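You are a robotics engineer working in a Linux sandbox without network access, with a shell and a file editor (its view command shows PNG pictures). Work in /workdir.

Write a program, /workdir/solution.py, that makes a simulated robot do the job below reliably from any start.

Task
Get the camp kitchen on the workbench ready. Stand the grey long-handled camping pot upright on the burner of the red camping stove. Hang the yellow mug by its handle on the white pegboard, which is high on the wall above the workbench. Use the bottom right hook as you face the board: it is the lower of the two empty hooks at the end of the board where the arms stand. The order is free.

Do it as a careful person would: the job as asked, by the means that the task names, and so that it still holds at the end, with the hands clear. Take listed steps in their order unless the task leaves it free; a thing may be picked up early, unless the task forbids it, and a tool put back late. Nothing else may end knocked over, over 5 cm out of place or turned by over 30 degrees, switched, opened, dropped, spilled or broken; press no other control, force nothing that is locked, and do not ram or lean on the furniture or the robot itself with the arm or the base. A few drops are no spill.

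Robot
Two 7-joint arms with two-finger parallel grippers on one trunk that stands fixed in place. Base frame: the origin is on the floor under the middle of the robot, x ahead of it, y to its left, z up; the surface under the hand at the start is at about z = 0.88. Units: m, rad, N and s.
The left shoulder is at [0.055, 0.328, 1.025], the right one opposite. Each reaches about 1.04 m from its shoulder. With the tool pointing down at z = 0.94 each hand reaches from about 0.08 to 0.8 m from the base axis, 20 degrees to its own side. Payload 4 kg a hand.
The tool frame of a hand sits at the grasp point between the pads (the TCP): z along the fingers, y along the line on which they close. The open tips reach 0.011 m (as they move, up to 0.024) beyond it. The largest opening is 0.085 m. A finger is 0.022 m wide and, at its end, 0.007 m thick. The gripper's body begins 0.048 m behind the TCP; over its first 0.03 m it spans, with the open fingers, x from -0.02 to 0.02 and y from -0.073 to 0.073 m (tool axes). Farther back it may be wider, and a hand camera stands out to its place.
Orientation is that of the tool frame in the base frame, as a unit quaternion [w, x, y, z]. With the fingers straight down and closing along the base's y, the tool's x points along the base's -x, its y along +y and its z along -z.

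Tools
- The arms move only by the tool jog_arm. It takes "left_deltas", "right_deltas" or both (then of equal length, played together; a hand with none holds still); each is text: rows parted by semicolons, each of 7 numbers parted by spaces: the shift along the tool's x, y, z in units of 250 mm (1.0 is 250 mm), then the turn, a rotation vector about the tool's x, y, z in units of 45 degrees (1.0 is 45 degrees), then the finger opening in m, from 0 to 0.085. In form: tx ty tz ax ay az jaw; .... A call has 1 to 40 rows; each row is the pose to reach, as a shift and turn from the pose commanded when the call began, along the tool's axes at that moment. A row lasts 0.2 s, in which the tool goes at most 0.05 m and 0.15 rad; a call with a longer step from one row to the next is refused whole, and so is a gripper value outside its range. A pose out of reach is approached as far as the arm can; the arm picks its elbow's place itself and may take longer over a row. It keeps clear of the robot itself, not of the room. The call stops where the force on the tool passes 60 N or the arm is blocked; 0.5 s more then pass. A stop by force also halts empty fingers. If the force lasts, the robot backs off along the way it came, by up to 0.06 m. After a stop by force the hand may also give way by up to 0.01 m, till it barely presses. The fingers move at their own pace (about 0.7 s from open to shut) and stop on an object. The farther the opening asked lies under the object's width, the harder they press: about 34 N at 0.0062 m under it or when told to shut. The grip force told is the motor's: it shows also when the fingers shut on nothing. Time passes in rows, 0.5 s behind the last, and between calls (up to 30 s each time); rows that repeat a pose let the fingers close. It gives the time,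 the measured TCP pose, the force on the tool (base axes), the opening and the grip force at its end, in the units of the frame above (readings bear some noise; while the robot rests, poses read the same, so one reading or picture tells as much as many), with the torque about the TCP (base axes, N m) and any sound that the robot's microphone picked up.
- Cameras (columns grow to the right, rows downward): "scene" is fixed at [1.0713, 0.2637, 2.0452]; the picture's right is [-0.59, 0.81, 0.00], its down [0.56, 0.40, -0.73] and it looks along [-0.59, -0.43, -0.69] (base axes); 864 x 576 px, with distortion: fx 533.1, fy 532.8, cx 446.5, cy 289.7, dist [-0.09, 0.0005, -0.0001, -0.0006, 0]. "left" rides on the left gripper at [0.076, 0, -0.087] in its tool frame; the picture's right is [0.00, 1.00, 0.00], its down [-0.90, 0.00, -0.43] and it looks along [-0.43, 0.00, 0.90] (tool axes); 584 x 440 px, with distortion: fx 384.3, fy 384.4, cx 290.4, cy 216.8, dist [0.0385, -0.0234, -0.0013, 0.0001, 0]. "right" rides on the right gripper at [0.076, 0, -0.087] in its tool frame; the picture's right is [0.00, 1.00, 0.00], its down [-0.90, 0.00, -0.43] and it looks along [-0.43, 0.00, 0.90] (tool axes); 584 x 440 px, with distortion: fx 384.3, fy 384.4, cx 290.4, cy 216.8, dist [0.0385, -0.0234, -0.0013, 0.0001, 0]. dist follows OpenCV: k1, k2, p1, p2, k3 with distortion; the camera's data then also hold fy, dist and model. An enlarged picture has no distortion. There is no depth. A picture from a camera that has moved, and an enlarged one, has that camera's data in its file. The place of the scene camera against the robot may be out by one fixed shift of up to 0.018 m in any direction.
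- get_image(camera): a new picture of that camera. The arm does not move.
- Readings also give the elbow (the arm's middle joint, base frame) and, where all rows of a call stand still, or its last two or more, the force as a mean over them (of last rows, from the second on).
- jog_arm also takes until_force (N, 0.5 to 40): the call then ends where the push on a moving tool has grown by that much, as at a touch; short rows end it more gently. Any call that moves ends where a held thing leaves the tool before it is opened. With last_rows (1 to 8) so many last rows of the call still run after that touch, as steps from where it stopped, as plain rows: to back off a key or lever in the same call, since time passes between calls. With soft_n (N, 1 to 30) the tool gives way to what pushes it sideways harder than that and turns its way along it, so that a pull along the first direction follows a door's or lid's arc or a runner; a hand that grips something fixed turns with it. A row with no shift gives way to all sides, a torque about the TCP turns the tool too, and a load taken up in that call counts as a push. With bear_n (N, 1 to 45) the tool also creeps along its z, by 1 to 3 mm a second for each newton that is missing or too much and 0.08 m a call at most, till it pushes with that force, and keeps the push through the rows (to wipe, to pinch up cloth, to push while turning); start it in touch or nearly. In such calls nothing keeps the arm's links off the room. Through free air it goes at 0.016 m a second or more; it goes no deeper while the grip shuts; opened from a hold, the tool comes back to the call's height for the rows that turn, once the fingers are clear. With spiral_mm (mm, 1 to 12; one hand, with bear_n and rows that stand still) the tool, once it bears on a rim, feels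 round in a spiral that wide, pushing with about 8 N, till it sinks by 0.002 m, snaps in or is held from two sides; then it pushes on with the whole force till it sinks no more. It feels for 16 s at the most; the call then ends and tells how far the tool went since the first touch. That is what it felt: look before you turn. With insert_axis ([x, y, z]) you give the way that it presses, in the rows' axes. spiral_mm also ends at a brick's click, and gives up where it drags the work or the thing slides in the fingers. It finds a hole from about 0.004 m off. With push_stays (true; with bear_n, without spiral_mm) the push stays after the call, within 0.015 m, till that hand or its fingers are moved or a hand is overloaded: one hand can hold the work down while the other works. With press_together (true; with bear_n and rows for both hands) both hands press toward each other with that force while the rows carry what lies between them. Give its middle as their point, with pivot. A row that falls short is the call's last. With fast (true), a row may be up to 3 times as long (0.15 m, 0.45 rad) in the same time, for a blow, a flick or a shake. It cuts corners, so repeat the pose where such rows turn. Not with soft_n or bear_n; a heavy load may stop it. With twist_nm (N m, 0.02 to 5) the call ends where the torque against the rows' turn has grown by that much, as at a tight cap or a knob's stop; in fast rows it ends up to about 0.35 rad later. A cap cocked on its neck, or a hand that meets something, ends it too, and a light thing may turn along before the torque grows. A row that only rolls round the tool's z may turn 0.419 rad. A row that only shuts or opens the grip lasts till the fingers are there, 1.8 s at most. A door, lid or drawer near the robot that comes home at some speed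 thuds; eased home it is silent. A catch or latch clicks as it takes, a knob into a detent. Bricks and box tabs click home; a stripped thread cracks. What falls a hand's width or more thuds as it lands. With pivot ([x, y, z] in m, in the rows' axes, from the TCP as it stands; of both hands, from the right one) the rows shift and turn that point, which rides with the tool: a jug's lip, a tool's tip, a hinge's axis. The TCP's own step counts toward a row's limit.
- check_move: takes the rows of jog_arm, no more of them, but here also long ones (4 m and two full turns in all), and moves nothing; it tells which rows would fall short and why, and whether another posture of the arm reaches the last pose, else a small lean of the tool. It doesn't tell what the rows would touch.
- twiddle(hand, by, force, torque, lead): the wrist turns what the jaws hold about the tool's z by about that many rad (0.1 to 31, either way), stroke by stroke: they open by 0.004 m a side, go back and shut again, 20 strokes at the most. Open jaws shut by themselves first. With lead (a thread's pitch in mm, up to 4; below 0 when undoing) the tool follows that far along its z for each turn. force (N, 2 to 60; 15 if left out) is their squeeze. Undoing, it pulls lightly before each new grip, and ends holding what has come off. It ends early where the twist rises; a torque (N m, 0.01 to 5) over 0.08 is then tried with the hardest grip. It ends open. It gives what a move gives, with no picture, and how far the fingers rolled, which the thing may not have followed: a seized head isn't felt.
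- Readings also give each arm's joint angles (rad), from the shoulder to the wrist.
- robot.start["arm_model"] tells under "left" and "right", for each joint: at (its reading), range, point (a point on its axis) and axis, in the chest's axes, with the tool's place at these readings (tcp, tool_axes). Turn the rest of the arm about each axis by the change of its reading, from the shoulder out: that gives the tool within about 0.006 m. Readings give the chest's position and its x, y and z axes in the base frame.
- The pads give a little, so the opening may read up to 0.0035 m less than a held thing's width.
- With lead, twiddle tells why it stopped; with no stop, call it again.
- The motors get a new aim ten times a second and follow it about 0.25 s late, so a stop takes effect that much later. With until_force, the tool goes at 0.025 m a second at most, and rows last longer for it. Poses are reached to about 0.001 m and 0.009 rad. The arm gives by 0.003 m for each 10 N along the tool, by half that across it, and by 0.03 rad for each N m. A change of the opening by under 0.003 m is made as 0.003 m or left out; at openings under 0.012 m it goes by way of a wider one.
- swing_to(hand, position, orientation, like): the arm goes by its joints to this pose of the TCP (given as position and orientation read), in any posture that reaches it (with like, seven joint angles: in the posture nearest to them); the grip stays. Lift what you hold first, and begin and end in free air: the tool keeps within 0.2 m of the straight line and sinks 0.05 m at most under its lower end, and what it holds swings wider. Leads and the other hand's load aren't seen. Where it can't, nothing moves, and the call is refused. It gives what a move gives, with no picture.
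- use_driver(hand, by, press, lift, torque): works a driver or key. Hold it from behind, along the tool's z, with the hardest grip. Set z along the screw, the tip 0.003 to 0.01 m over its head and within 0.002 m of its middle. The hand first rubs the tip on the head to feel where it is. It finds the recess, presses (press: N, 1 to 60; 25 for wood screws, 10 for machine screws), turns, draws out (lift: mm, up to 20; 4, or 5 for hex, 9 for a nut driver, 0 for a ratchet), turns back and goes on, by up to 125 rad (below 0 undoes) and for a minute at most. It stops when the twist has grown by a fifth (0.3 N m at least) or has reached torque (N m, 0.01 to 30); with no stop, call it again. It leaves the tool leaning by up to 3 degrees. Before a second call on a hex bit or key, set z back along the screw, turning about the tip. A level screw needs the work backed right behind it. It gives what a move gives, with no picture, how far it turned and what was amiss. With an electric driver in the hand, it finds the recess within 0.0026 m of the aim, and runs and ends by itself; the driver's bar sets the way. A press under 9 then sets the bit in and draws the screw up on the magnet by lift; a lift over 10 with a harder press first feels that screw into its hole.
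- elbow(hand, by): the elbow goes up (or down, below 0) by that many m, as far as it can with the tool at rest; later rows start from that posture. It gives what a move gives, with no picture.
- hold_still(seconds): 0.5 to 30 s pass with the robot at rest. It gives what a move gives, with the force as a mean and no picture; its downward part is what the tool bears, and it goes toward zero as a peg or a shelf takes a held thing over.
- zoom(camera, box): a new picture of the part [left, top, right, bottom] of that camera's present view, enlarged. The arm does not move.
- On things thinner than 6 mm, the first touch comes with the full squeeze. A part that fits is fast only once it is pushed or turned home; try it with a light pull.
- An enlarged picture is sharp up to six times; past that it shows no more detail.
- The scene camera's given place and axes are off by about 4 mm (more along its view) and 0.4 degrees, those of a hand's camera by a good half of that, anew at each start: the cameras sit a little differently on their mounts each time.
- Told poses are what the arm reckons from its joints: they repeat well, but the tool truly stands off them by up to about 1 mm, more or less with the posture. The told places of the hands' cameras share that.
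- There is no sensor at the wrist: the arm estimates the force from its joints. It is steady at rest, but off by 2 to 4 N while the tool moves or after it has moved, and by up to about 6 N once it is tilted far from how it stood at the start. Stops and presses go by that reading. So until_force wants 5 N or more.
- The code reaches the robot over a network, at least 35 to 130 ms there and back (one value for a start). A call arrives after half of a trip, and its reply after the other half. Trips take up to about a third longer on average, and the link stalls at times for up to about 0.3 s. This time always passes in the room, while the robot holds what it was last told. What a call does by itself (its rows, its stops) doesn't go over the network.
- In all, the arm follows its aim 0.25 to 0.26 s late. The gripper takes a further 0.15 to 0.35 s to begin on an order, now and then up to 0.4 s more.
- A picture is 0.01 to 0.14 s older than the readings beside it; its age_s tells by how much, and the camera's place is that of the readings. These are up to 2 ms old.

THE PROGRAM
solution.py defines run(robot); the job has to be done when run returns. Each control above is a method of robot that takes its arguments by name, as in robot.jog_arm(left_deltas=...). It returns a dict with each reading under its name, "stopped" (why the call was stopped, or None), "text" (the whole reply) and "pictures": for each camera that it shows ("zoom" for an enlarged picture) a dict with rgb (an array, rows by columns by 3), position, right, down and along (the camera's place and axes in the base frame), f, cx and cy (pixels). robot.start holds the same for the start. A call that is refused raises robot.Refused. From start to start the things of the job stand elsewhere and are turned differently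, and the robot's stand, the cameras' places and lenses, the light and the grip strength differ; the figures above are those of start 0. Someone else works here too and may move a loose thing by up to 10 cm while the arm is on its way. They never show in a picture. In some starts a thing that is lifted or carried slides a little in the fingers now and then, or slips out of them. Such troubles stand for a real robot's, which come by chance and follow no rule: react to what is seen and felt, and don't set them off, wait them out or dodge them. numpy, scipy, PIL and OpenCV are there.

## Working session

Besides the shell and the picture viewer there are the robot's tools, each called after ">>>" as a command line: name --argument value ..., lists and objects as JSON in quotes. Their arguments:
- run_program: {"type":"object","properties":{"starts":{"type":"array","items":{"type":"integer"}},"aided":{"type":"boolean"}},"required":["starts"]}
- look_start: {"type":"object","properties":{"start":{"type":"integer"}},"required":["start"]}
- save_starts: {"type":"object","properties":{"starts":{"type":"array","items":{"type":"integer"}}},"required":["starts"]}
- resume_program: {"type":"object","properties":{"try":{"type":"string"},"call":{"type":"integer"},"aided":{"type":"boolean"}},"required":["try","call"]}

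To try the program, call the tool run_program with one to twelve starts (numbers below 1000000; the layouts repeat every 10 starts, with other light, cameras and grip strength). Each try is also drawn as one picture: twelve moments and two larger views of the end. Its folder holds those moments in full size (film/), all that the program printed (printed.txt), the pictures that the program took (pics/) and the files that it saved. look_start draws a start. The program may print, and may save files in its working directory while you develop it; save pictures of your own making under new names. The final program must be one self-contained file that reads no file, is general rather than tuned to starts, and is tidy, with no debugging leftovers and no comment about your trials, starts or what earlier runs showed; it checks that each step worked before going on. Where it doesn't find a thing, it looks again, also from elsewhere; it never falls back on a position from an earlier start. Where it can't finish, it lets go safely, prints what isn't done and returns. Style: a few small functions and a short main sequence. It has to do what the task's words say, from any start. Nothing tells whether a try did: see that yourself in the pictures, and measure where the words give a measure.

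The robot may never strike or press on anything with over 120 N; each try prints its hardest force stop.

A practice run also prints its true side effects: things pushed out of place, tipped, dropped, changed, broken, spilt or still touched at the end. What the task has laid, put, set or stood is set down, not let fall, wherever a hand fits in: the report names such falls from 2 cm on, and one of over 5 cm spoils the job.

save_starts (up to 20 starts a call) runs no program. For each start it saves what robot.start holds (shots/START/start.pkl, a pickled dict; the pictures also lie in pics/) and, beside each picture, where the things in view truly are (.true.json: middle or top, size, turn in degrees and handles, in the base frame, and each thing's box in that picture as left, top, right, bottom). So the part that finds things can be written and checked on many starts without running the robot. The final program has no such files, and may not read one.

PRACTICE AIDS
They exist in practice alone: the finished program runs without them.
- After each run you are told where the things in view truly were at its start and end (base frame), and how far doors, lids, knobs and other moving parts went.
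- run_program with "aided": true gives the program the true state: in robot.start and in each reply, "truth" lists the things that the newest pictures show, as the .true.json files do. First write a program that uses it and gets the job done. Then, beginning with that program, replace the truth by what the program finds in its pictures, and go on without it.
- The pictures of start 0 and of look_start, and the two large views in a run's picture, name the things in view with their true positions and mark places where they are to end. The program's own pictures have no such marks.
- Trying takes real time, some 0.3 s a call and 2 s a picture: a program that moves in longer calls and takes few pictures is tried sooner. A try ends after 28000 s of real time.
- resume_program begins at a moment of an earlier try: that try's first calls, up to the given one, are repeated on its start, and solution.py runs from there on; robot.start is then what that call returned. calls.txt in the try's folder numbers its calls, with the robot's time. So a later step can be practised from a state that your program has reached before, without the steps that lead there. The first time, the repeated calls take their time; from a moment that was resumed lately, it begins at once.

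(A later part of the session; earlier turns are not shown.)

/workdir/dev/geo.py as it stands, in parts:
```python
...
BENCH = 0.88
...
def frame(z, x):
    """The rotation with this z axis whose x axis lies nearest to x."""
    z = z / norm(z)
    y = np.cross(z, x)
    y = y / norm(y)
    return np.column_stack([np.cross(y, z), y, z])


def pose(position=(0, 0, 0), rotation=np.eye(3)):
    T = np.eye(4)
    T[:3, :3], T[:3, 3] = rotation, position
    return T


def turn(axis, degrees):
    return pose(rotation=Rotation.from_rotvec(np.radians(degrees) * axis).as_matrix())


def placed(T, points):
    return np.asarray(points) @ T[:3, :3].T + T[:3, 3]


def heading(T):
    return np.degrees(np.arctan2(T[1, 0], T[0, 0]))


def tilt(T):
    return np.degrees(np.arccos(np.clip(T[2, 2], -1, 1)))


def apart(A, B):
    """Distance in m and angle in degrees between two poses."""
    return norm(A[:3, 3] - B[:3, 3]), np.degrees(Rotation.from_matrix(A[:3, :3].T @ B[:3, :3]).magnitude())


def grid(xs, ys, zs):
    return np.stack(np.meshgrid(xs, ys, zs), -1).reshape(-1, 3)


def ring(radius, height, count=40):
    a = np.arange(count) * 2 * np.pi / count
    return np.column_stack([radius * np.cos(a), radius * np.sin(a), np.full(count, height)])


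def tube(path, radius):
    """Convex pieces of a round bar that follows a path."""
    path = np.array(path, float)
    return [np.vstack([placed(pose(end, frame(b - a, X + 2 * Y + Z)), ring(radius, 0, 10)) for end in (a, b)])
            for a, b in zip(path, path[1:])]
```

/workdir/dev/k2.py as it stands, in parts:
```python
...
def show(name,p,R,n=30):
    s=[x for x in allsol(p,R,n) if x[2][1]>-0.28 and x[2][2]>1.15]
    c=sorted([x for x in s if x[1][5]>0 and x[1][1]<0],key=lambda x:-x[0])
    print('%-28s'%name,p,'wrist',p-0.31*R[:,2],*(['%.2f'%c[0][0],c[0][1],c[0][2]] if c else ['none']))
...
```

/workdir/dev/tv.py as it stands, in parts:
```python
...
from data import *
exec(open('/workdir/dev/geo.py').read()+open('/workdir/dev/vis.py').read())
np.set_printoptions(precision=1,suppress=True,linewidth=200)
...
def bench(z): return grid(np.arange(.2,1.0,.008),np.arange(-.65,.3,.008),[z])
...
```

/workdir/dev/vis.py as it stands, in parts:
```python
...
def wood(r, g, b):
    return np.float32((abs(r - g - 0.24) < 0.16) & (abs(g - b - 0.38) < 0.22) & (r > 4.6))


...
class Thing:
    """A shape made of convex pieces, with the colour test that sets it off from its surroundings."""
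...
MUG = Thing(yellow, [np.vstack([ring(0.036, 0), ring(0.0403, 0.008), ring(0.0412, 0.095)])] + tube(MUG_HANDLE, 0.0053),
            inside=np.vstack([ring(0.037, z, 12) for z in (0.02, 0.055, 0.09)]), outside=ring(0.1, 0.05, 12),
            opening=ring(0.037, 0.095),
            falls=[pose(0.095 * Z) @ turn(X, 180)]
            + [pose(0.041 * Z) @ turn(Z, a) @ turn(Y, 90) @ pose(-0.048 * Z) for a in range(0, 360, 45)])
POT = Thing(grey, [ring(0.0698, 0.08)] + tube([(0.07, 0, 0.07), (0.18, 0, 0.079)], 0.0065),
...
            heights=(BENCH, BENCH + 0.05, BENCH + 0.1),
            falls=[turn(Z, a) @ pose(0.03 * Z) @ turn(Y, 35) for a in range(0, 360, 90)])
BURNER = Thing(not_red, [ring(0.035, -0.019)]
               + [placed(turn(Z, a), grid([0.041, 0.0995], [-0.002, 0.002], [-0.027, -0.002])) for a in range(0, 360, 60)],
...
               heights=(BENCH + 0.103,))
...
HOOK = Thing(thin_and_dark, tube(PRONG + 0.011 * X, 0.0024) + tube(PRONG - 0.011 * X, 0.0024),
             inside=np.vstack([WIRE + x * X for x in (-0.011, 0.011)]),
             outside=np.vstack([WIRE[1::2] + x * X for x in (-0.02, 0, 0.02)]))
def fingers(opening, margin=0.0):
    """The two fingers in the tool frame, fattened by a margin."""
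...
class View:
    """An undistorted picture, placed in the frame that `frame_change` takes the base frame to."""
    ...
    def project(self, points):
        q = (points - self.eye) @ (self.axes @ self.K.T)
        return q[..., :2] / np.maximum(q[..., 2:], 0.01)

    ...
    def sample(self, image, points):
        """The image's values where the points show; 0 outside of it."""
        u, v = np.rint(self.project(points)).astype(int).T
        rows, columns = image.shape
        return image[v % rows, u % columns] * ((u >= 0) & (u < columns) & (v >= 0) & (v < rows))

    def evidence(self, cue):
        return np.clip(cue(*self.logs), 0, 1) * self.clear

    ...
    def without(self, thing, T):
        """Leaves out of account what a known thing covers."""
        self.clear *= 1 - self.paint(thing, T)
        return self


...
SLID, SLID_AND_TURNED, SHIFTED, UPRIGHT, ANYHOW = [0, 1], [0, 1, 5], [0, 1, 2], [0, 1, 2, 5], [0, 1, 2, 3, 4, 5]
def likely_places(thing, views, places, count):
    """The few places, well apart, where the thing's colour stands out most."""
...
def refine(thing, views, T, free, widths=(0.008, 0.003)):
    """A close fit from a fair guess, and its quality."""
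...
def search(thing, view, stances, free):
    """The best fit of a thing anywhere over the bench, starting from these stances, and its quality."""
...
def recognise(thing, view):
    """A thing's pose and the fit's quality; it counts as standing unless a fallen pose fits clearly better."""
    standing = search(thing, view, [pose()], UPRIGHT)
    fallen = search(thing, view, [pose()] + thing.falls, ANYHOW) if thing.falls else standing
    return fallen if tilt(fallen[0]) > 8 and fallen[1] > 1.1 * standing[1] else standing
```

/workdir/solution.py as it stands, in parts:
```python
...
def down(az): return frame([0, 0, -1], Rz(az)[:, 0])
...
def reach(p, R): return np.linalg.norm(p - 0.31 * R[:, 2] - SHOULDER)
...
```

```bash
cd /workdir; cat > dev/arm.py <<'E'


# ---------------------------------------------------------------- the right arm

OPEN = 0.085
GOOD_FIT = 0.3
CLUTTER_TOP = BENCH + 0.135
HOVER = BENCH + 0.24
SHOULDER = np.array([0.055, -0.328, 1.025])
UPPER_ARM, FOREARM, HAND = 0.421, 0.314, 0.309
JOINT_LIMITS = np.array([2.99, 2.14, 2.99, 2.47, 2.99, 1.98, 2.99])
HAND_POINTS = np.vstack([grid([-0.012, 0.012], [-0.056, 0.056], [0.012]), grid([-0.022, 0.022], [-0.076, 0.076], [-0.035, -0.07]),
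                         ring(0.05, -0.11, 8), ring(0.05, -0.17, 8), ring(0.055, -0.24, 8),
                         grid([0.098], [-0.025, 0.025], [-0.08]), grid([0.095], [-0.05, 0.05], [-0.135])])


class Setback(Exception):
    """A step went wrong in a way that a new look and a new try may mend."""


class Lost(Setback):
    """The held thing has left the fingers."""


def hand(azimuth, lean, roll=180):
    """The tool pointing down, leant towards an azimuth; the camera is on top, or below with roll 0."""
    return turn(Z, azimuth) @ turn(Y, 180 - lean) @ turn(Z, roll)


def aimed(attitude, point, distance):
    """The tool pose from which the hand camera sees a point in the middle of its picture."""
    return pose(point) @ attitude @ pose(-np.array([0.076, 0, -0.087]) - distance * np.array([-0.43, 0, 0.9]))


def backed(T, distance):
    return T @ pose(-distance * Z)


def raised(T, height):
    return pose(height * Z) @ T


def hovering(T):
    return raised(T, max(HOVER - T[2, 3], 0))


def between(A, B, step, angle):
    """Poses on the straight way from A to B, at most a step in m and an angle in rad apart."""
    shift, twist = B[:3, 3] - A[:3, 3], Rotation.from_matrix(A[:3, :3].T @ B[:3, :3]).as_rotvec()
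    count = int(max(norm(shift) / step, norm(twist) / angle)) + 1
    return [pose(A[:3, 3] + s * shift, A[:3, :3] @ Rotation.from_rotvec(s * twist).as_matrix())
            for s in np.arange(1, count + 1) / count]


def posture(T):
    """Joint angles for a tool pose with the elbow up and away from the wall, or None if it is out of reach."""
    wrist = backed(T, HAND)[:3, 3] - SHOULDER
    cosine = (wrist @ wrist - UPPER_ARM ** 2 - FOREARM ** 2) / (2 * UPPER_ARM * FOREARM)
    if abs(cosine) > 0.96:
        return None
    bend = np.degrees(np.arccos(cosine))
    rise = np.degrees(np.arctan2(FOREARM * np.sqrt(1 - cosine ** 2), UPPER_ARM + FOREARM * cosine))
    for swivel in (50, 40, 60, 30, 70):
        upper = pose(rotation=frame(wrist, -Z)) @ turn(Z, -swivel) @ turn(Y, -rise)
        a, b, c = euler(turn(Z, 180) @ upper @ turn(Z, 180))
        d, e, f = euler(inv(upper @ turn(Y, bend)) @ T @ turn(Z, 180))
        angles = np.array([a, -b, -c, np.radians(bend), -d, e, -f])
        if np.all(abs(angles) < JOINT_LIMITS):
            return angles
    return None


def euler(T):
    """A rotation as turns about z, y and z."""
    return np.arctan2(T[1, 2], T[0, 2]), np.radians(tilt(T)), np.arctan2(T[2, 1], -T[2, 0])


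class Arm:
    """Moves the right arm, watches what it holds and remembers where its camera saw bare wood."""

    def __init__(self, robot):
        self.robot = robot
        self.jaw, self.held_width = OPEN, 0.0
        self.camera_shift = np.zeros(3)
        self.bare = []
        self.note(robot.start)

    def note(self, reply):
        """Takes in a reply's readings, and tells whether the move was cut short."""
        w, x, y, z = reply["right_orientation"]
        self.tool = pose(reply["right_position"], Rotation.from_quat([x, y, z, w]).as_matrix())
        self.width, self.joints = reply["right_width"], reply["right_joint angles"]
        stopped = reply.get("stopped") or ""
        if self.held_width and (self.width < 0.6 * self.held_width or "left the tool" in stopped):
            self.held_width = 0.0
            raise Lost("it slipped out of the fingers")
        return bool(stopped)

    def glide(self, *waypoints, step=0.03, angle=0.12, **options):
        """Goes straight through the waypoints, and tells whether it was stopped on the way."""
        path = [T for A, B in zip((self.tool,) + waypoints, waypoints) for T in between(A, B, step, angle)]
        for first in range(0, len(path), 40):
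            moves = [inv(self.tool) @ T for T in path[first:first + 40]]
            rows = [[*move[:3, 3] / 0.25, *Rotation.from_matrix(move[:3, :3]).as_rotvec() / (np.pi / 4), self.jaw] for move in moves]
            text = ";".join(" ".join("%.5f" % value for value in row) for row in rows)
            if self.note(self.robot.jog_arm(right_deltas=text, **options)):
                return True
        return False

    def swing(self, goal):
        """Goes through free air in short swings, each of which sets the elbow anew."""
        for T in between(self.tool, goal, 0.3, 0.9):
            x, y, z, w = Rotation.from_matrix(T[:3, :3]).as_quat()
            like = posture(T)
            try:
                stopped = self.note(self.robot.swing_to(hand="right", position=T[:3, 3].tolist(), orientation=[w, x, y, z],
                                                        like=list(map(float, self.joints if like is None else like))))
            except self.robot.Refused:
                stopped = self.glide(T)
            if stopped:
                break
        if np.any(np.greater(apart(self.tool, goal), (0.015, 5))):
            raise Setback("the arm did not get there")

    def open(self, jaw=OPEN):
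        self.jaw, self.held_width = jaw, 0.0
        self.glide(self.tool)

    def shut(self, narrowest, widest):
        self.jaw = 0.0
        self.glide(self.tool)
        if not narrowest < self.width < widest:
            raise Setback("the fingers did not close on it")
        self.held_width = self.width

    def picture(self, box=None):
        reply = self.robot.get_image(camera="right") if box is None else self.robot.zoom(camera="right", box=box)
        self.note(reply)
        return reply["pictures"]["right" if box is None else "zoom"]

    def view(self, picture, frame_change=pose()):
        """A picture from where the hand is, with the camera's place corrected and the fingers left out."""
        view = View(picture, frame_change @ pose(self.tool[:3, :3] @ self.camera_shift))
        return view.without(fingers(self.width, 0.004), frame_change @ self.tool)

    def look(self):
        view = self.view(self.picture())
        if view.axes[2, 2] < -0.6:
            self.bare.append((view, cv2.morphologyEx(view.evidence(wood), cv2.MORPH_OPEN, np.ones((5, 5)))))
        return view

    def crowding(self, T):
        """How much of the hand, at this pose, lies over places that were not seen to be bare."""
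        points = placed(T, HAND_POINTS)
        if points[:, 2].min() < BENCH + 0.004:
            return np.inf
        both = np.vstack([points, points * (1, 1, 0) + BENCH * Z])
        seen = np.max([view.sample(mask, both) for view, mask in self.bare], axis=0).reshape(2, -1).max(0)
        return (1 - seen) @ np.where(points[:, 2] < CLUTTER_TOP, 1, 0.1)
E
cat > dev/job.py <<'E'


# ---------------------------------------------------------------- looking

REST = pose((0.45, -0.25, 1.15)) @ hand(0, 0)
BENCH_POINTS = [np.array([x, y, BENCH]) for x, y in ((0.42, -0.2), (0.55, -0.42), (0.72, -0.15), (0.55, 0), (0.3, -0.35))]
FACING_WALL = pose(rotation=frame(-X, Z)) @ hand(-50, 60, 0)
BELOW_WALL = pose((0.54, -0.3, 1.38)) @ turn(X, 20) @ FACING_WALL
WALL_VIEWS = [BELOW_WALL] + [pose(position) @ turn(Z, -10) @ turn(X, 25) @ FACING_WALL
                             for position in ((0.58, -0.38, 1.47), (0.54, -0.34, 1.54), (0.62, -0.3, 1.48))]


def viewpoint(point):
    """A reachable pose for a look at a point on the bench, leaning the more the farther off it is."""
    poses = (aimed(hand(azimuth, lean), point, 0.33)
             for lean in range(int(np.interp(point[0], (0.45, 0.75), (5, 45))), 65, 5) for azimuth in (-35, -15, 0))
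    return next((hovering(T) for T in poses if posture(hovering(T)) is not None), REST)


def hunches(arm, thing, last):
    """Points worth a look: where the thing last was, where the scene camera sees it, then the whole bench."""
    if last is not None:
        yield last
    scene = View(arm.robot.get_image(camera="scene")["pictures"]["scene"])
    yield placed(search(thing, scene, [pose()], SLID_AND_TURNED)[0], thing.middle)
    yield from BENCH_POINTS


def locate(arm, thing, last=None):
    """The pose of a thing on the bench, from a picture that has it near the middle."""
    for point in hunches(arm, thing, last):
        for _ in range(2):
            arm.swing(viewpoint(point))
            T, quality = recognise(thing, arm.look())
            point, aim = placed(T, thing.middle), point
            if quality > GOOD_FIT and norm(point - aim) < 0.07:
                return T
            if quality < GOOD_FIT / 2:
                break
    raise Setback("it was not to be seen on the bench")


def calibrate(arm, pictures):
    """Finds how far the hand camera is off its told place, from where the open fingertips show."""
    views = [View(picture, inv(tool)) for picture, tool in pictures]
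    for view in views:
        view.clear[int(0.85 * len(view.clear)):] = 0
    T, quality = refine(fingers(arm.width), views, pose(), SHIFTED, (0.002, 0.001))
    if quality > GOOD_FIT and norm(T[:3, 3]) < 0.01:
        arm.camera_shift = -T[:3, 3]


def measure_hook(arm, guess):
    """The hook's pose from two close, enlarged pictures, and the fit's quality."""
    middle = placed(guess, (0, -0.037, -0.017))
    plain, enlarged = [], []
    for lean in (42, 8):
        arm.swing(aimed(turn(X, lean) @ FACING_WALL, middle, 0.24))
        picture = arm.picture()
        u, v = View(picture).project(middle).astype(int).tolist()
        plain.append((picture, arm.tool))
        enlarged.append((arm.picture([u - 120, v - 90, u + 120, v + 90]), arm.tool))
    arm.swing(BELOW_WALL)
    calibrate(arm, plain)
    views = [View(picture, pose(tool[:3, :3] @ arm.camera_shift)) for picture, tool in enlarged]
    return refine(HOOK, views, guess, UPRIGHT)


def find_hook(arm):
    """The two-pronged hook at the near end of the pegboard; its origin lies between the prongs' tips."""
    places = grid(np.arange(0.45, 0.85, 0.004), np.arange(-0.72, -0.42, 0.005), np.arange(1.35, 1.7, 0.004))
    arm.swing(pose((0.52, -0.25, 1.2)) @ hand(-60, 50, 0))
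    views = []
    for T in WALL_VIEWS:
        arm.swing(T)
        views.append(arm.look())
        if len(views) > 1:
            fits = [refine(HOOK, views, pose(place), SHIFTED, (0.003,)) for place in likely_places(HOOK, views, places, 3)]
            hook, quality = max(fits, key=lambda fit: fit[1])
            if quality > GOOD_FIT:
                hook, quality = measure_hook(arm, hook)
                if quality > 1.4 * GOOD_FIT:
                    return hook
    raise Setback("the hook was not to be seen")


def grip_now(arm, thing, grip, free):
    """The tool's pose in the held thing's frame as the camera shows it, since things slide in the fingers."""
    T, quality = refine(thing, [arm.view(arm.picture(), inv(arm.tool))], inv(grip), free)
    return inv(T) if quality > GOOD_FIT else grip


# ---------------------------------------------------------------- taking and putting

def effort(arm, T):
    """How awkward a tool pose near the bench is; infinite if it cannot be reached from above."""
    before = backed(T, 0.08)
    crowding = arm.crowding(T) + arm.crowding(before) / 2
    if crowding == np.inf or any(posture(step) is None for step in (T, before, hovering(before), hovering(T))):
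        return np.inf
    return crowding + (180 - tilt(T)) / 20


def take(arm, thing, T, grip, jaw, widths):
    """Closes in on a thing, looking again at each stage, and grips it; returns its pose."""
    arm.open(jaw)
    arm.swing(hovering(backed(T @ grip, 0.08)))
    for distance in (0.08, 0.035, 0):
        if distance == 0.08:
            stopped = arm.glide(backed(T @ grip, distance))
        else:
            stopped = arm.glide(backed(T @ grip, distance), step=0.01, until_force=7)
        seen, quality = refine(thing, [arm.look()], T, SLID)
        if stopped or quality < GOOD_FIT or apart(seen, T)[0] > 0.008:
            raise Setback("it is not where it was")
        T = seen if distance else T
    arm.shut(*widths)
    return T


def set_down(arm, goal):
    """Lowers the held thing until something bears it."""
    arm.glide(raised(goal, 0.012), step=0.02)
    for _ in range(3):
        arm.glide(raised(goal, -0.012), step=0.002, until_force=5)
        if arm.tool[2, 3] < goal[2, 3] + 0.006:
            break


def let_go(arm, jaw):
    """Opens the fingers, draws them back and rises clear of the bench."""
    arm.open(jaw)
    if arm.tool[2, 3] < HOVER - 0.01:
        clear = backed(arm.tool, 0.07)
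        arm.glide(clear, hovering(clear), step=0.02)


# ---------------------------------------------------------------- the pot

PINCH = 0.04
POT_GRIPS = [turn(Z, around) @ pose((0.0685, 0, 0.057)) @ hand(way, lean)
             for around in (36, -36, 72, -72) for way in (-90, 90) for lean in (0, 15, 30)]


def plan_pot(arm, pot, burner):
    """A pinch on the pot's wall, and the pot's pose on the burner, its handle as far from the aisle as can be."""
    options = []
    for rank, grip in enumerate(POT_GRIPS):
        cost = effort(arm, pot @ grip) + rank / 8
        for degrees in range(170, -10, -20) if cost < np.inf else ():
            goal = pose(burner[:3, 3]) @ turn(Z, degrees)
            if posture(goal @ grip) is not None and posture(raised(goal, 0.04) @ grip) is not None:
                roll = abs(posture(goal @ grip) - posture(pot @ grip))[6]
                options.append((cost + (170 - degrees) / 30 + 50 * (roll > 2.4), grip, goal))
    if not options:
        raise Setback("it is out of reach")
    return min(options, key=lambda option: option[0])[1:]


def find_burner_by(arm, pot, burner):
    """The burner's pose from a picture in which the pot hides part of it; None if it is not where it was."""
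    seen, quality = refine(BURNER, [arm.look().without(POT_BULK, pot)], burner, SLID)
    return seen if quality > GOOD_FIT and apart(seen, burner)[0] < 0.015 else None


def move_pot(arm, pot, burner):
    grip, goal = plan_pot(arm, pot, burner)
    pot = take(arm, POT, pot, grip, PINCH, (0.001, 0.012))
    lifted = raised(pot, 0.015) @ grip
    arm.glide(lifted, step=0.005)
    clear = pose(-0.025 * pot[:3, 0] * (1, 1, 0)) @ lifted
    over = raised(goal, 0.03) @ grip
    halfway = pose(clear[:3, 3] * (1, 1, 0) + max(over[2, 3], clear[2, 3]) * Z, between(clear, over, 1, 0.3)[-3:][0][:3, :3])
    arm.glide(clear, halfway, over, step=0.025)
    grip = grip_now(arm, POT, grip, ANYHOW)
    set_down(arm, goal @ grip)
    let_go(arm, PINCH)


def stand_pot(arm, bench_spots):
    """Stands the pot on the burner, and notes where on the bench it has left room."""
    burner, last = locate(arm, BURNER), None
    for _ in range(8):
        try:
            pot = locate(arm, POT, last)
            if norm(pot[:2, 3] - burner[:2, 3]) < 0.15:
                burner = find_burner_by(arm, pot, burner)
                if burner is None:
                    burner = locate(arm, BURNER)
                if tilt(pot) < 5 and apart(pot, burner)[0] < 0.015:
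                    return
            bench_spots.append(pot)
            move_pot(arm, pot, burner)
        except Setback as setback:
            print("pot:", setback)
            let_go(arm, PINCH)
        last = arm.tool[:3, 3] * (1, 1, 0) + (BENCH + 0.1) * Z
    raise Setback("too many tries went wrong")


# ---------------------------------------------------------------- the mug

HANDLE_BAR = np.array([0.0713, 0, 0.05])
HANG_GRIP = pose(0.075 * Z) @ hand(-50, 60, 0)
MUG_GRIPS = [pose(np.interp(lean, (65, 115), (0.075, 0.025)) * Z) @ hand(around, lean, roll)
             for around in range(-50, 51, 10) for lean in (20, 30, 35, 40, 45, 50, 60, 75, 90, 105, 120, 135) for roll in (0, 180)]
MUG_GRIPS += [pose(0.075 * Z) @ hand(around, lean, roll) for around in (130, 145, -145, -130) for lean in (20, 35, 50) for roll in (0, 180)]
THREADING = [(0.02, 0.026, 30), (-0.003, 0.017, 30), (-0.022, -0.001, 30), (-0.032, -0.001, 0)]


def plan_mug(arm, mug, spot):
    """The hanging grip and None if that can be had at once, or else a grip and a pose to put the mug in first."""
    if effort(arm, mug @ HANG_GRIP) < 6 and norm(mug[:2, 3] - spot[:2]) < 0.15:
        return HANG_GRIP, None
    goals = [(effort(arm, T @ HANG_GRIP) + abs(degrees + 45) / 20, T)
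             for degrees in range(-180, 180, 15) for T in [pose(spot) @ turn(Z, degrees)]]
    goals = [(min(cost, 20), T) for cost, T in goals]
    if tilt(mug) > 45:
        lying = pose(spot + 0.041 * Z) @ pose(rotation=frame(mug[:3, 2] * (1, 1, 0) + 1e-6 * X, mug[:3, 0])) @ pose(-0.048 * Z)
        goals += [(30, pose(spot) @ turn(Z, degrees) @ pose(-spot) @ lying) for degrees in range(0, 360, 30)]
    takes = sorted(((effort(arm, mug @ grip), grip) for grip in MUG_GRIPS), key=lambda option: option[0])
    options = []
    for cost, grip in itertools.takewhile(lambda option: option[0] < np.inf, takes[:60]):
        for goal_cost, goal in goals:
            total = cost + goal_cost + effort(arm, goal @ grip) / 2
            if total < np.inf:
                roll = abs(posture(goal @ grip) - posture(mug @ grip))[6]
                options.append((total + roll + 50 * (roll > 2.4), grip, goal))
    if not options:
        raise Setback("it is out of reach")
    return min(options, key=lambda option: option[0])[1:]


def carry_mug(arm, grip, goal):
    """Takes the held mug over the things on the bench and sets it down."""
    arm.glide(raised(arm.tool, 0.02), step=0.01)
    arm.glide(hovering(arm.tool))
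    arm.swing(hovering(goal @ grip))
    set_down(arm, goal @ grip_now(arm, MUG, grip, [0, 2, 4]))
    let_go(arm, OPEN)


def at_hook(hook, out, up, lean):
    """The mug's pose with its handle's bar so far out from and above the prongs' tips."""
    return hook @ pose((0, out, up)) @ turn(X, lean) @ pose(rotation=frame(-X, Z)) @ pose(-HANDLE_BAR)


def thread_mug(arm, hook):
    """Slips the held mug's handle over the prongs, and tells whether they then bear it."""
    grip = HANG_GRIP
    arm.swing(at_hook(hook, 0.05, 0.03, 30) @ grip)
    grip = grip_now(arm, MUG, grip, [0, 2, 4])
    way = [at_hook(hook, 0.05, 0.03, 30) @ grip]
    arm.glide(way[0])
    for station in THREADING:
        if arm.glide(at_hook(hook, *station) @ grip, step=0.005, angle=0.06, until_force=6):
            break
        way.append(arm.tool)
    else:
        if arm.glide(raised(arm.tool, -0.02), step=0.001, until_force=5):
            return True
    arm.glide(*way[::-1], step=0.005, angle=0.06)
    return False


def hangs(arm, hook):
    """Whether the camera shows the mug with its handle over the prongs."""
    mug, quality = refine(MUG, [arm.look()], at_hook(hook, -0.032, -0.012, 0), ANYHOW)
    return quality > GOOD_FIT and norm(placed(inv(hook) @ mug, MUG.middle) - (0, -0.04, -0.083)) < 0.035


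def hook_mug(arm, hook):
    """Takes the held mug up and hangs it, or else puts it back."""
    start = arm.tool
    arm.glide(raised(start, 0.02), step=0.01)
    arm.glide(hovering(start))
    arm.swing(pose((0.55, -0.33, 1.4)) @ turn(X, 30) @ FACING_WALL)
    if not any(thread_mug(arm, hook) for _ in range(3)):
        arm.swing(BELOW_WALL)
        arm.swing(hovering(start))
        set_down(arm, start)
        raise Setback("its handle did not go over the hook")
    arm.open()
    arm.glide(backed(arm.tool, 0.03), step=0.005)
    arm.glide(backed(arm.tool, 0.08), step=0.02)
    hung = hangs(arm, hook)
    arm.swing(BELOW_WALL)
    if not hung:
        raise Setback("it did not stay on the hook")


def hang_mug(arm, hook, spot):
    last = None
    for _ in range(12):
        try:
            mug = locate(arm, MUG, last)
            last = placed(mug, MUG.middle)
            grip, goal = plan_mug(arm, mug, spot)
            take(arm, MUG, mug, grip, OPEN, (0.074, 0.083))
            if goal is None:
                return hook_mug(arm, hook)
            carry_mug(arm, grip, goal)
            last = placed(goal, MUG.middle)
        except Setback as setback:
            print("mug:", setback)
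            last = None if isinstance(setback, Lost) else last
            let_go(arm, OPEN)
    raise Setback("too many tries went wrong")


def run(robot):
    arm = Arm(robot)
    x, y, z, w = Rotation.from_matrix(REST[:3, :3]).as_quat()
    arm.note(robot.swing_to(hand="right", position=REST[:3, 3].tolist(), orientation=[w, x, y, z], like=posture(REST).tolist()))
    arm.open()
    hook = find_hook(arm)
    spots = []
    stand_pot(arm, spots)
    hang_mug(arm, hook, placed(spots[0], 0.02 * X) * (1, 1, 0) + BENCH * Z)
E
python3 - <<'E'
s=open('/workdir/dev/vis.py').read()
s=s.replace("BURNER = Thing(","POT_BULK = Thing(grey, [np.vstack([ring(0.075, 0), ring(0.075, 0.083)])] + tube([(0.07, 0, 0.07), (0.18, 0, 0.079)], 0.01))\nBURNER = Thing(")
open('/workdir/dev/vis.py','w').write(s)
E
cat > dev/dbg.py <<'E'


# ================= practice wrapper (not part of the final program)
import pickle, sys, traceback, builtins
_run = run
_log = open("log.txt", "w")
_now = {"n": 0, "reply": None, "calls": 0}
def _say(*a):
    builtins.print(*a, file=_log, flush=True)
def _p(T):
    return "(%.4f %.4f %.4f y%.0f t%.0f)" % (*T[:3, 3], heading(T), tilt(T))
def _fmt(v):
    if isinstance(v, np.ndarray) and v.shape == (4, 4): return _p(v)
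    if isinstance(v, tuple): return " ".join(map(_fmt, v))
    if isinstance(v, (float, np.floating)): return "%.2f" % v
    return str(v)
def _truth(r):
    return " ".join("%s%s y%s t%s" % (t["name"][-3:], t["centre"], t["yaw"], t["tilt"]) for t in r.get("truth") or [] if t["name"] in ("mug", "camping pot"))
class _Robot:
    def __init__(s, robot):
        s._r, s.start, s.Refused = robot, robot.start, robot.Refused
    def __getattr__(s, name):
        def call(**kw):
            who = [f.name for f in traceback.extract_stack()[:-1] if f.name not in ("call", "wrapped", "<genexpr>", "picture")][-2:]
            try:
                r = getattr(s._r, name)(**kw)
            except s.Refused as e:
                _say("   REFUSED", name, who, e); raise
            _now["calls"] += 1
            w, x, y, z = r["right_orientation"]
            tool = pose(r["right_position"], Rotation.from_quat([x, y, z, w]).as_matrix())
            if name in ("get_image", "zoom"):
                _now["n"] += 1
                pic = dict(r["pictures"]["zoom" if name == "zoom" else kw["camera"]])
                pic.update(truth=r.get("truth"), tool=(tool[:3, 3], tool[:3, :3]), width=r["right_width"])
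                pickle.dump(pic, open("%02d_%s.pkl" % (_now["n"], "_".join(who)), "wb"))
                _say("   #%d pic %02d" % (_now["calls"], _now["n"]), *who, _truth(r))
            else:
                _say("   #%d t%.0f" % (_now["calls"], r["time_s"]), *who, _p(tool), "w", r["right_width"], "q", np.round(r["right_joint angles"], 1).tolist(), "F", r["right_contact_force"], _truth(r), ("STOP " + r["stopped"][:90]) if r["stopped"] else "")
            return r
        return call
def _trace(name):
    f = globals()[name]
    def wrapped(*a, **k):
        out = f(*a, **k)
        who = traceback.extract_stack()[-2].name
        if not (name == "refine" and who in ("search", "<listcomp>")):
            _say(name, "in", who, "->", _fmt(out))
        return out
    globals()[name] = wrapped
for _n in ("refine", "recognise", "plan_pot", "plan_mug", "hangs", "thread_mug"):
    _trace(_n)
def print(*a):
    _say("PRINT", *a); builtins.print(*a)
def run(robot):
    try:
        _run(_Robot(robot))
    except Exception:
        _say(traceback.format_exc()); builtins.print(traceback.format_exc()[-300:])
E
cat > dev/build.sh <<'E'
#!/bin/sh
cd /workdir/dev; cat geo.py vis.py arm.py job.py > core.py
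if [ "$1" = final ]; then cp core.py ../solution.py; else cat core.py dbg.py > ../solution.py; fi
python3 -m py_compile ../solution.py; wc -l core.py
E
chmod +x dev/build.sh; dev/build.sh; cd dev; python3 - <<'E'
from core import *
import time
t=time.time(); print(posture(REST), posture(BELOW_WALL),[posture(T) is not None for T in WALL_VIEWS]); print(time.time()-t)
for p in BENCH_POINTS+[np.array([.83,-.12,.93]),np.array([.93,-.12,.93]),np.array([.37,-.14,.96]),np.array([.515,-.41,.96])]:
    T=viewpoint(p); print(p,T[:3,3].round(3),round(180-tilt(T)),posture(T).round(1))
E
```

```text
745 core.py
[-2.10136473 -0.54803088 -1.57715099  1.28463997 -0.56613882  1.81084859
  0.37315745] [-1.64514481 -0.72556877 -1.73770338  1.64305594  1.2754748   1.11252884
 -0.17157871] [True, True, True, True]
0.002028226852416992
[ 0.42 -0.2   0.88] [ 0.459 -0.227  1.12 ] 5 [-2.  -0.6 -1.6  1.4 -0.6  1.6 -0.3]
[ 0.55 -0.42  0.88] [ 0.548 -0.419  1.12 ] 18 [-2.4 -0.6 -1.6  1.4 -0.6  1.4  0.1]
[ 0.72 -0.15  0.88] [ 0.648 -0.1    1.12 ] 41 [-2.  -0.8 -2.   1.  -0.2  1.2 -0.9]
[0.55 0.   0.88] [5.48e-01 1.00e-03 1.12e+00] 18 [-2.1 -0.8 -2.1  0.7 -0.5  1.7 -1. ]
[ 0.3  -0.35  0.88] [ 0.339 -0.377  1.12 ] 5 [-1.8 -0.5 -1.   1.7 -0.5  1.6  0.2]
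[ 0.83 -0.12  0.93] [ 0.747 -0.062  1.125] 45 [-2.3 -1.  -2.2  0.4 -0.1  1.5 -1. ]
[ 0.93 -0.12  0.93] [ 0.832 -0.094  1.125] 45 [-2.5 -1.  -2.2  0.5 -0.4  1.1 -0.5]
[ 0.37 -0.14  0.96] [ 0.409 -0.167  1.175] 5 [-1.7 -0.5 -1.5  1.3 -0.5  1.8 -0.5]
[ 0.515 -0.41   0.96 ] [ 0.529 -0.42   1.179] 13 [-2.5 -0.5 -1.7  1.1 -0.6  1.7  0. ]
```

```bash
cd /workdir; cat dev/build.sh; cat dev/geo.py dev/vis.py
```

```text
#!/bin/sh
cd /workdir/dev; cat geo.py vis.py arm.py job.py > core.py
if [ "$1" = final ]; then cp core.py ../solution.py; else cat core.py dbg.py > ../solution.py; fi
python3 -m py_compile ../solution.py; wc -l core.py
import itertools

import cv2
import numpy as np
from numpy.linalg import inv, norm
from scipy.optimize import minimize
from scipy.spatial.transform import Rotation

X, Y, Z = np.eye(3)
BENCH = 0.88


# ---------------------------------------------------------------- geometry

def frame(z, x):
    """The rotation with this z axis whose x axis lies nearest to x."""
    z = z / norm(z)
    y = np.cross(z, x)
    y = y / norm(y)
    return np.column_stack([np.cross(y, z), y, z])


def pose(position=(0, 0, 0), rotation=np.eye(3)):
    T = np.eye(4)
    T[:3, :3], T[:3, 3] = rotation, position
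    return T


def turn(axis, degrees):
    return pose(rotation=Rotation.from_rotvec(np.radians(degrees) * axis).as_matrix())


def placed(T, points):
    return np.asarray(points) @ T[:3, :3].T + T[:3, 3]


def heading(T):
    return np.degrees(np.arctan2(T[1, 0], T[0, 0]))


def tilt(T):
    return np.degrees(np.arccos(np.clip(T[2, 2], -1, 1)))


def apart(A, B):
    """Distance in m and angle in degrees between two poses."""
    return norm(A[:3, 3] - B[:3, 3]), np.degrees(Rotation.from_matrix(A[:3, :3].T @ B[:3, :3]).magnitude())


def grid(xs, ys, zs):
    return np.stack(np.meshgrid(xs, ys, zs), -1).reshape(-1, 3)


def ring(radius, height, count=40):
    a = np.arange(count) * 2 * np.pi / count
    return np.column_stack([radius * np.cos(a), radius * np.sin(a), np.full(count, height)])


def tube(path, radius):
    """Convex pieces of a round bar that follows a path."""
    path = np.array(path, float)
    return [np.vstack([placed(pose(end, frame(b - a, X + 2 * Y + Z)), ring(radius, 0, 10)) for end in (a, b)])
            for a, b in zip(path, path[1:])]


# ---------------------------------------------------------------- what things look like

def yellow(r, g, b):
    return (g - b - 0.7 * abs(r - g - 0.2) - 0.4) / 0.35


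def grey(r, g, b):
    return (0.62 - abs(r - b - 0.05) - np.maximum(r - 2 * g + b, 0)) / 0.5


def not_red(r, g, b):
    return (0.45 + abs(g - b) - (r - g)) / 0.4


def thin_and_dark(r, g, b):
    return cv2.morphologyEx(g, cv2.MORPH_BLACKHAT, np.ones((25, 25))) / 0.16 - 0.1


def wood(r, g, b):
    return np.float32((abs(r - g - 0.24) < 0.16) & (abs(g - b - 0.38) < 0.22) & (r > 4.6))


def dark(r, g, b):
    return (5.1 - r) / 1.0


class Thing:
    """A shape made of convex pieces, with the colour test that sets it off from its surroundings."""

    def __init__(self, cue, pieces, inside=None, outside=None, opening=None, heights=(BENCH,), falls=()):
        self.cue, self.opening = cue, opening
        self.inside, self.outside = inside, outside  # sample points for a quick search
        self.heights, self.falls = heights, list(falls)  # where its origin may be, and how it may lie
        self.points = np.vstack(pieces)
        self.cuts = np.cumsum([len(piece) for piece in pieces])[:-1]
        self.middle = pieces[0].mean(0)


MUG_HANDLE = np.array([(40, 0, 77.5), (57, 0, 77.5), (67, 0, 73.5), (71.3, 0, 64),
                       (71.3, 0, 40), (68, 0, 30.5), (60, 0, 25), (40, 0, 20)]) / 1000
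MUG = Thing(yellow, [np.vstack([ring(0.036, 0), ring(0.0403, 0.008), ring(0.0412, 0.095)])] + tube(MUG_HANDLE, 0.0053),
            inside=np.vstack([ring(0.037, z, 12) for z in (0.02, 0.055, 0.09)]), outside=ring(0.1, 0.05, 12),
            opening=ring(0.037, 0.095),
            falls=[pose(0.095 * Z) @ turn(X, 180)]
            + [pose(0.041 * Z) @ turn(Z, a) @ turn(Y, 90) @ pose(-0.048 * Z) for a in range(0, 360, 45)])
POT = Thing(grey, [ring(0.0698, 0.08)] + tube([(0.07, 0, 0.07), (0.18, 0, 0.079)], 0.0065),
            inside=np.vstack([ring(0.06, 0.08, 24), ring(0.03, 0.08, 8)]), outside=ring(0.083, 0.08, 24),
            heights=(BENCH, BENCH + 0.05, BENCH + 0.1),
            falls=[turn(Z, a) @ pose(0.03 * Z) @ turn(Y, 35) for a in range(0, 360, 90)])
POT_BULK = Thing(grey, [np.vstack([ring(0.075, 0), ring(0.075, 0.083)])] + tube([(0.07, 0, 0.07), (0.18, 0, 0.079)], 0.01))
BURNER = Thing(not_red, [ring(0.035, -0.019)]
               + [placed(turn(Z, a), grid([0.041, 0.0995], [-0.002, 0.002], [-0.027, -0.002])) for a in range(0, 360, 60)],
               inside=ring(0.02, -0.019, 8), outside=np.vstack([ring(0.06, -0.027, 13), ring(0.1, -0.027, 13)]),
               heights=(BENCH + 0.103,))
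PRONG = np.array([(0, 0, 0), (0, -0.009, -0.0176), (0, -0.089, -0.021)])
WIRE = np.array([a + (b - a) * s for a, b in zip(PRONG, PRONG[1:]) for s in (0.1, 0.3, 0.5, 0.7, 0.9)])
HOOK = Thing(thin_and_dark, tube(PRONG + 0.011 * X, 0.0024) + tube(PRONG - 0.011 * X, 0.0024),
             inside=np.vstack([WIRE + x * X for x in (-0.011, 0.011)]),
             outside=np.vstack([WIRE[1::2] + x * X for x in (-0.02, 0, 0.02)]))


def fingers(opening, margin=0.0):
    """The two fingers in the tool frame, fattened by a margin."""
    half, tip = opening / 2, 0.0227 - 0.013 * (opening / 0.085) ** 2 + margin
    pad = grid([-0.0096 - margin, 0.0096 + margin], [half - margin, half + 0.0077 + margin], [tip - 0.037, tip])
    back = grid([-0.0098 - margin, 0.0098 + margin], [half + 0.004, half + 0.0118 + margin], [tip - 0.04, tip - 0.009])
    link = grid([-0.014, 0.014], [half, half + 0.04], [tip - 0.07, tip - 0.037])
    return Thing(dark, [piece * (1, side, 1) for side in (1, -1) for piece in (pad, back, link)[:3 if margin else 2]])


# ---------------------------------------------------------------- finding things in pictures

class View:
    """An undistorted picture, placed in the frame that `frame_change` takes the base frame to."""

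    def __init__(self, picture, frame_change=pose()):
        f = picture["f"]
        self.K = np.array([[f, 0, picture["cx"]], [0, picture.get("fy", f), picture["cy"]], [0, 0, 1]])
        self.eye = placed(frame_change, picture["position"])
        self.axes = frame_change[:3, :3] @ np.column_stack([picture[axis] for axis in ("right", "down", "along")])
        dist = np.array(picture.get("dist", np.zeros(5)))
        maps = cv2.initUndistortRectifyMap(self.K, dist, None, self.K, picture["rgb"].shape[1::-1], cv2.CV_32FC1)
        rgb = cv2.remap(np.float32(picture["rgb"]), *maps, cv2.INTER_LINEAR, borderMode=cv2.BORDER_REPLICATE)
        self.logs = cv2.split(np.log(cv2.GaussianBlur(rgb, (0, 0), 0.6) + 0.1 * rgb.mean()))
        self.clear = cv2.remap(np.ones(rgb.shape[:2], np.float32), *maps, cv2.INTER_NEAREST)

    def project(self, points):
        q = (points - self.eye) @ (self.axes @ self.K.T)
        return q[..., :2] / np.maximum(q[..., 2:], 0.01)

    def pixels_per_metre(self, point):
        return self.K[0, 0] / norm(point - self.eye)

    def sample(self, image, points):
        """The image's values where the points show; 0 outside of it."""
        u, v = np.rint(self.project(points)).astype(int).T
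        rows, columns = image.shape
        return image[v % rows, u % columns] * ((u >= 0) & (u < columns) & (v >= 0) & (v < rows))

    def evidence(self, cue):
        return np.clip(cue(*self.logs), 0, 1) * self.clear

    def contrast(self, image, sigma):
        around, weight = (cv2.GaussianBlur(a, (0, 0), sigma) for a in (image * self.clear, self.clear))
        return (image - around / (weight + 1e-6)) * self.clear

    def paint(self, thing, T):
        """The pixels that would pass the thing's colour test if it had the pose T."""
        mask = np.zeros(self.clear.shape, np.uint8)
        for piece in np.split(np.int32(16 * self.project(placed(T, thing.points))), thing.cuts):
            cv2.fillConvexPoly(mask, cv2.convexHull(piece), 1, shift=4)
        if thing.opening is not None and (self.eye - T[:3, 3]) @ T[:3, 2] > thing.opening[0, 2]:
            cv2.fillConvexPoly(mask, np.int32(16 * self.project(placed(T, thing.opening))), 0, shift=4)
        return mask

    def without(self, thing, T):
        """Leaves out of account what a known thing covers."""
        self.clear *= 1 - self.paint(thing, T)
        return self


class Match:
    """How well a thing's outline agrees with some views, for edges about `width` m wide."""

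    def __init__(self, thing, views, near, width):
        self.thing, self.views = thing, views
        self.scales = [view.pixels_per_metre(near) for view in views]
        self.sigmas = [max(width * scale, 2.5) for scale in self.scales]
        self.edges = [view.contrast(view.evidence(thing.cue), sigma) for view, sigma in zip(views, self.sigmas)]

    def score(self, T):
        masks = [view.paint(self.thing, T) for view in self.views]
        return sum(cv2.mean(edge, mask)[0] * cv2.countNonZero(mask) / (scale * sigma)
                   for edge, mask, scale, sigma in zip(self.edges, masks, self.scales, self.sigmas))

    def quality(self, T):
        """1 for a sharp, perfect match of the outline, about 0 for none."""
        ideal = sum(abs(view.contrast(np.float32(view.paint(self.thing, T)), sigma)).sum() / (scale * sigma)
                    for view, scale, sigma in zip(self.views, self.scales, self.sigmas))
        return 2 * self.score(T) / (ideal + 0.02)

    def spin(self, T):
        """The best turn of the thing about its own axis."""
        return max((T @ turn(Z, degrees) for degrees in range(0, 360, 4)), key=self.score)

    def climb(self, T, free, step):
        """The best pose near T; `free` picks from the shifts along x, y, z and the turns about them."""
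        middle = placed(T, self.thing.middle)

        def nudged(values):
            move = np.zeros(6)
            move[free] = values
            return pose(middle + move[:3], Rotation.from_rotvec(move[3:] / 0.1).as_matrix()) @ pose(-middle) @ T

        start = np.zeros(len(free))
        options = dict(initial_simplex=np.vstack([start, step * np.eye(len(free))]), xatol=abs(step) / 20, fatol=1)
        return nudged(minimize(lambda values: -self.score(nudged(values)), start, method="Nelder-Mead", options=options).x)


SLID, SLID_AND_TURNED, SHIFTED, UPRIGHT, ANYHOW = [0, 1], [0, 1, 5], [0, 1, 2], [0, 1, 2, 5], [0, 1, 2, 3, 4, 5]


def likely_places(thing, views, places, count):
    """The few places, well apart, where the thing's colour stands out most."""
    score = np.zeros(len(places))
    for view in views:
        image = cv2.GaussianBlur(view.evidence(thing.cue), (0, 0), 1)
        for points, sign in ((thing.inside, 1), (thing.outside, -1)):
            for point in points:
                score += sign * view.sample(image, places + point) / len(points)
    for _ in range(count):
        best = places[score.argmax()]
        score[norm(places - best, axis=1) < 0.04] = -np.inf
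        yield best


def refine(thing, views, T, free, widths=(0.008, 0.003)):
    """A close fit from a fair guess, and its quality."""
    for width in widths:
        match = Match(thing, views, T[:3, 3], width)
        for step in (width, -width, width / 2):
            T = match.climb(T, free, step)
    return T, match.quality(T)


def search(thing, view, stances, free):
    """The best fit of a thing anywhere over the bench, starting from these stances, and its quality."""
    places = grid(np.arange(0.15, 1.05, 0.008), np.arange(-0.7, 0.3, 0.008), thing.heights)
    fits = []
    for place in likely_places(thing, [view], places, 2):
        rough, close = (Match(thing, [view], place, width) for width in (0.015, 0.006))
        poses = [rough.climb(rough.spin(pose(place) @ stance), SLID_AND_TURNED, 0.015) for stance in stances]
        poses = [close.climb(close.spin(close.climb(T, free, 0.008)), free, 0.006) for T in poses]
        fits.append(refine(thing, [view], close.spin(max(poses, key=close.score)), free, (0.003,)))
    return max(fits, key=lambda fit: fit[1])


def recognise(thing, view):
    """A thing's pose and the fit's quality; it counts as standing unless a fallen pose fits clearly better."""
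    standing = search(thing, view, [pose()], UPRIGHT)
    fallen = search(thing, view, [pose()] + thing.falls, ANYHOW) if thing.falls else standing
    return fallen if tilt(fallen[0]) > 8 and fallen[1] > 1.1 * standing[1] else standing
```

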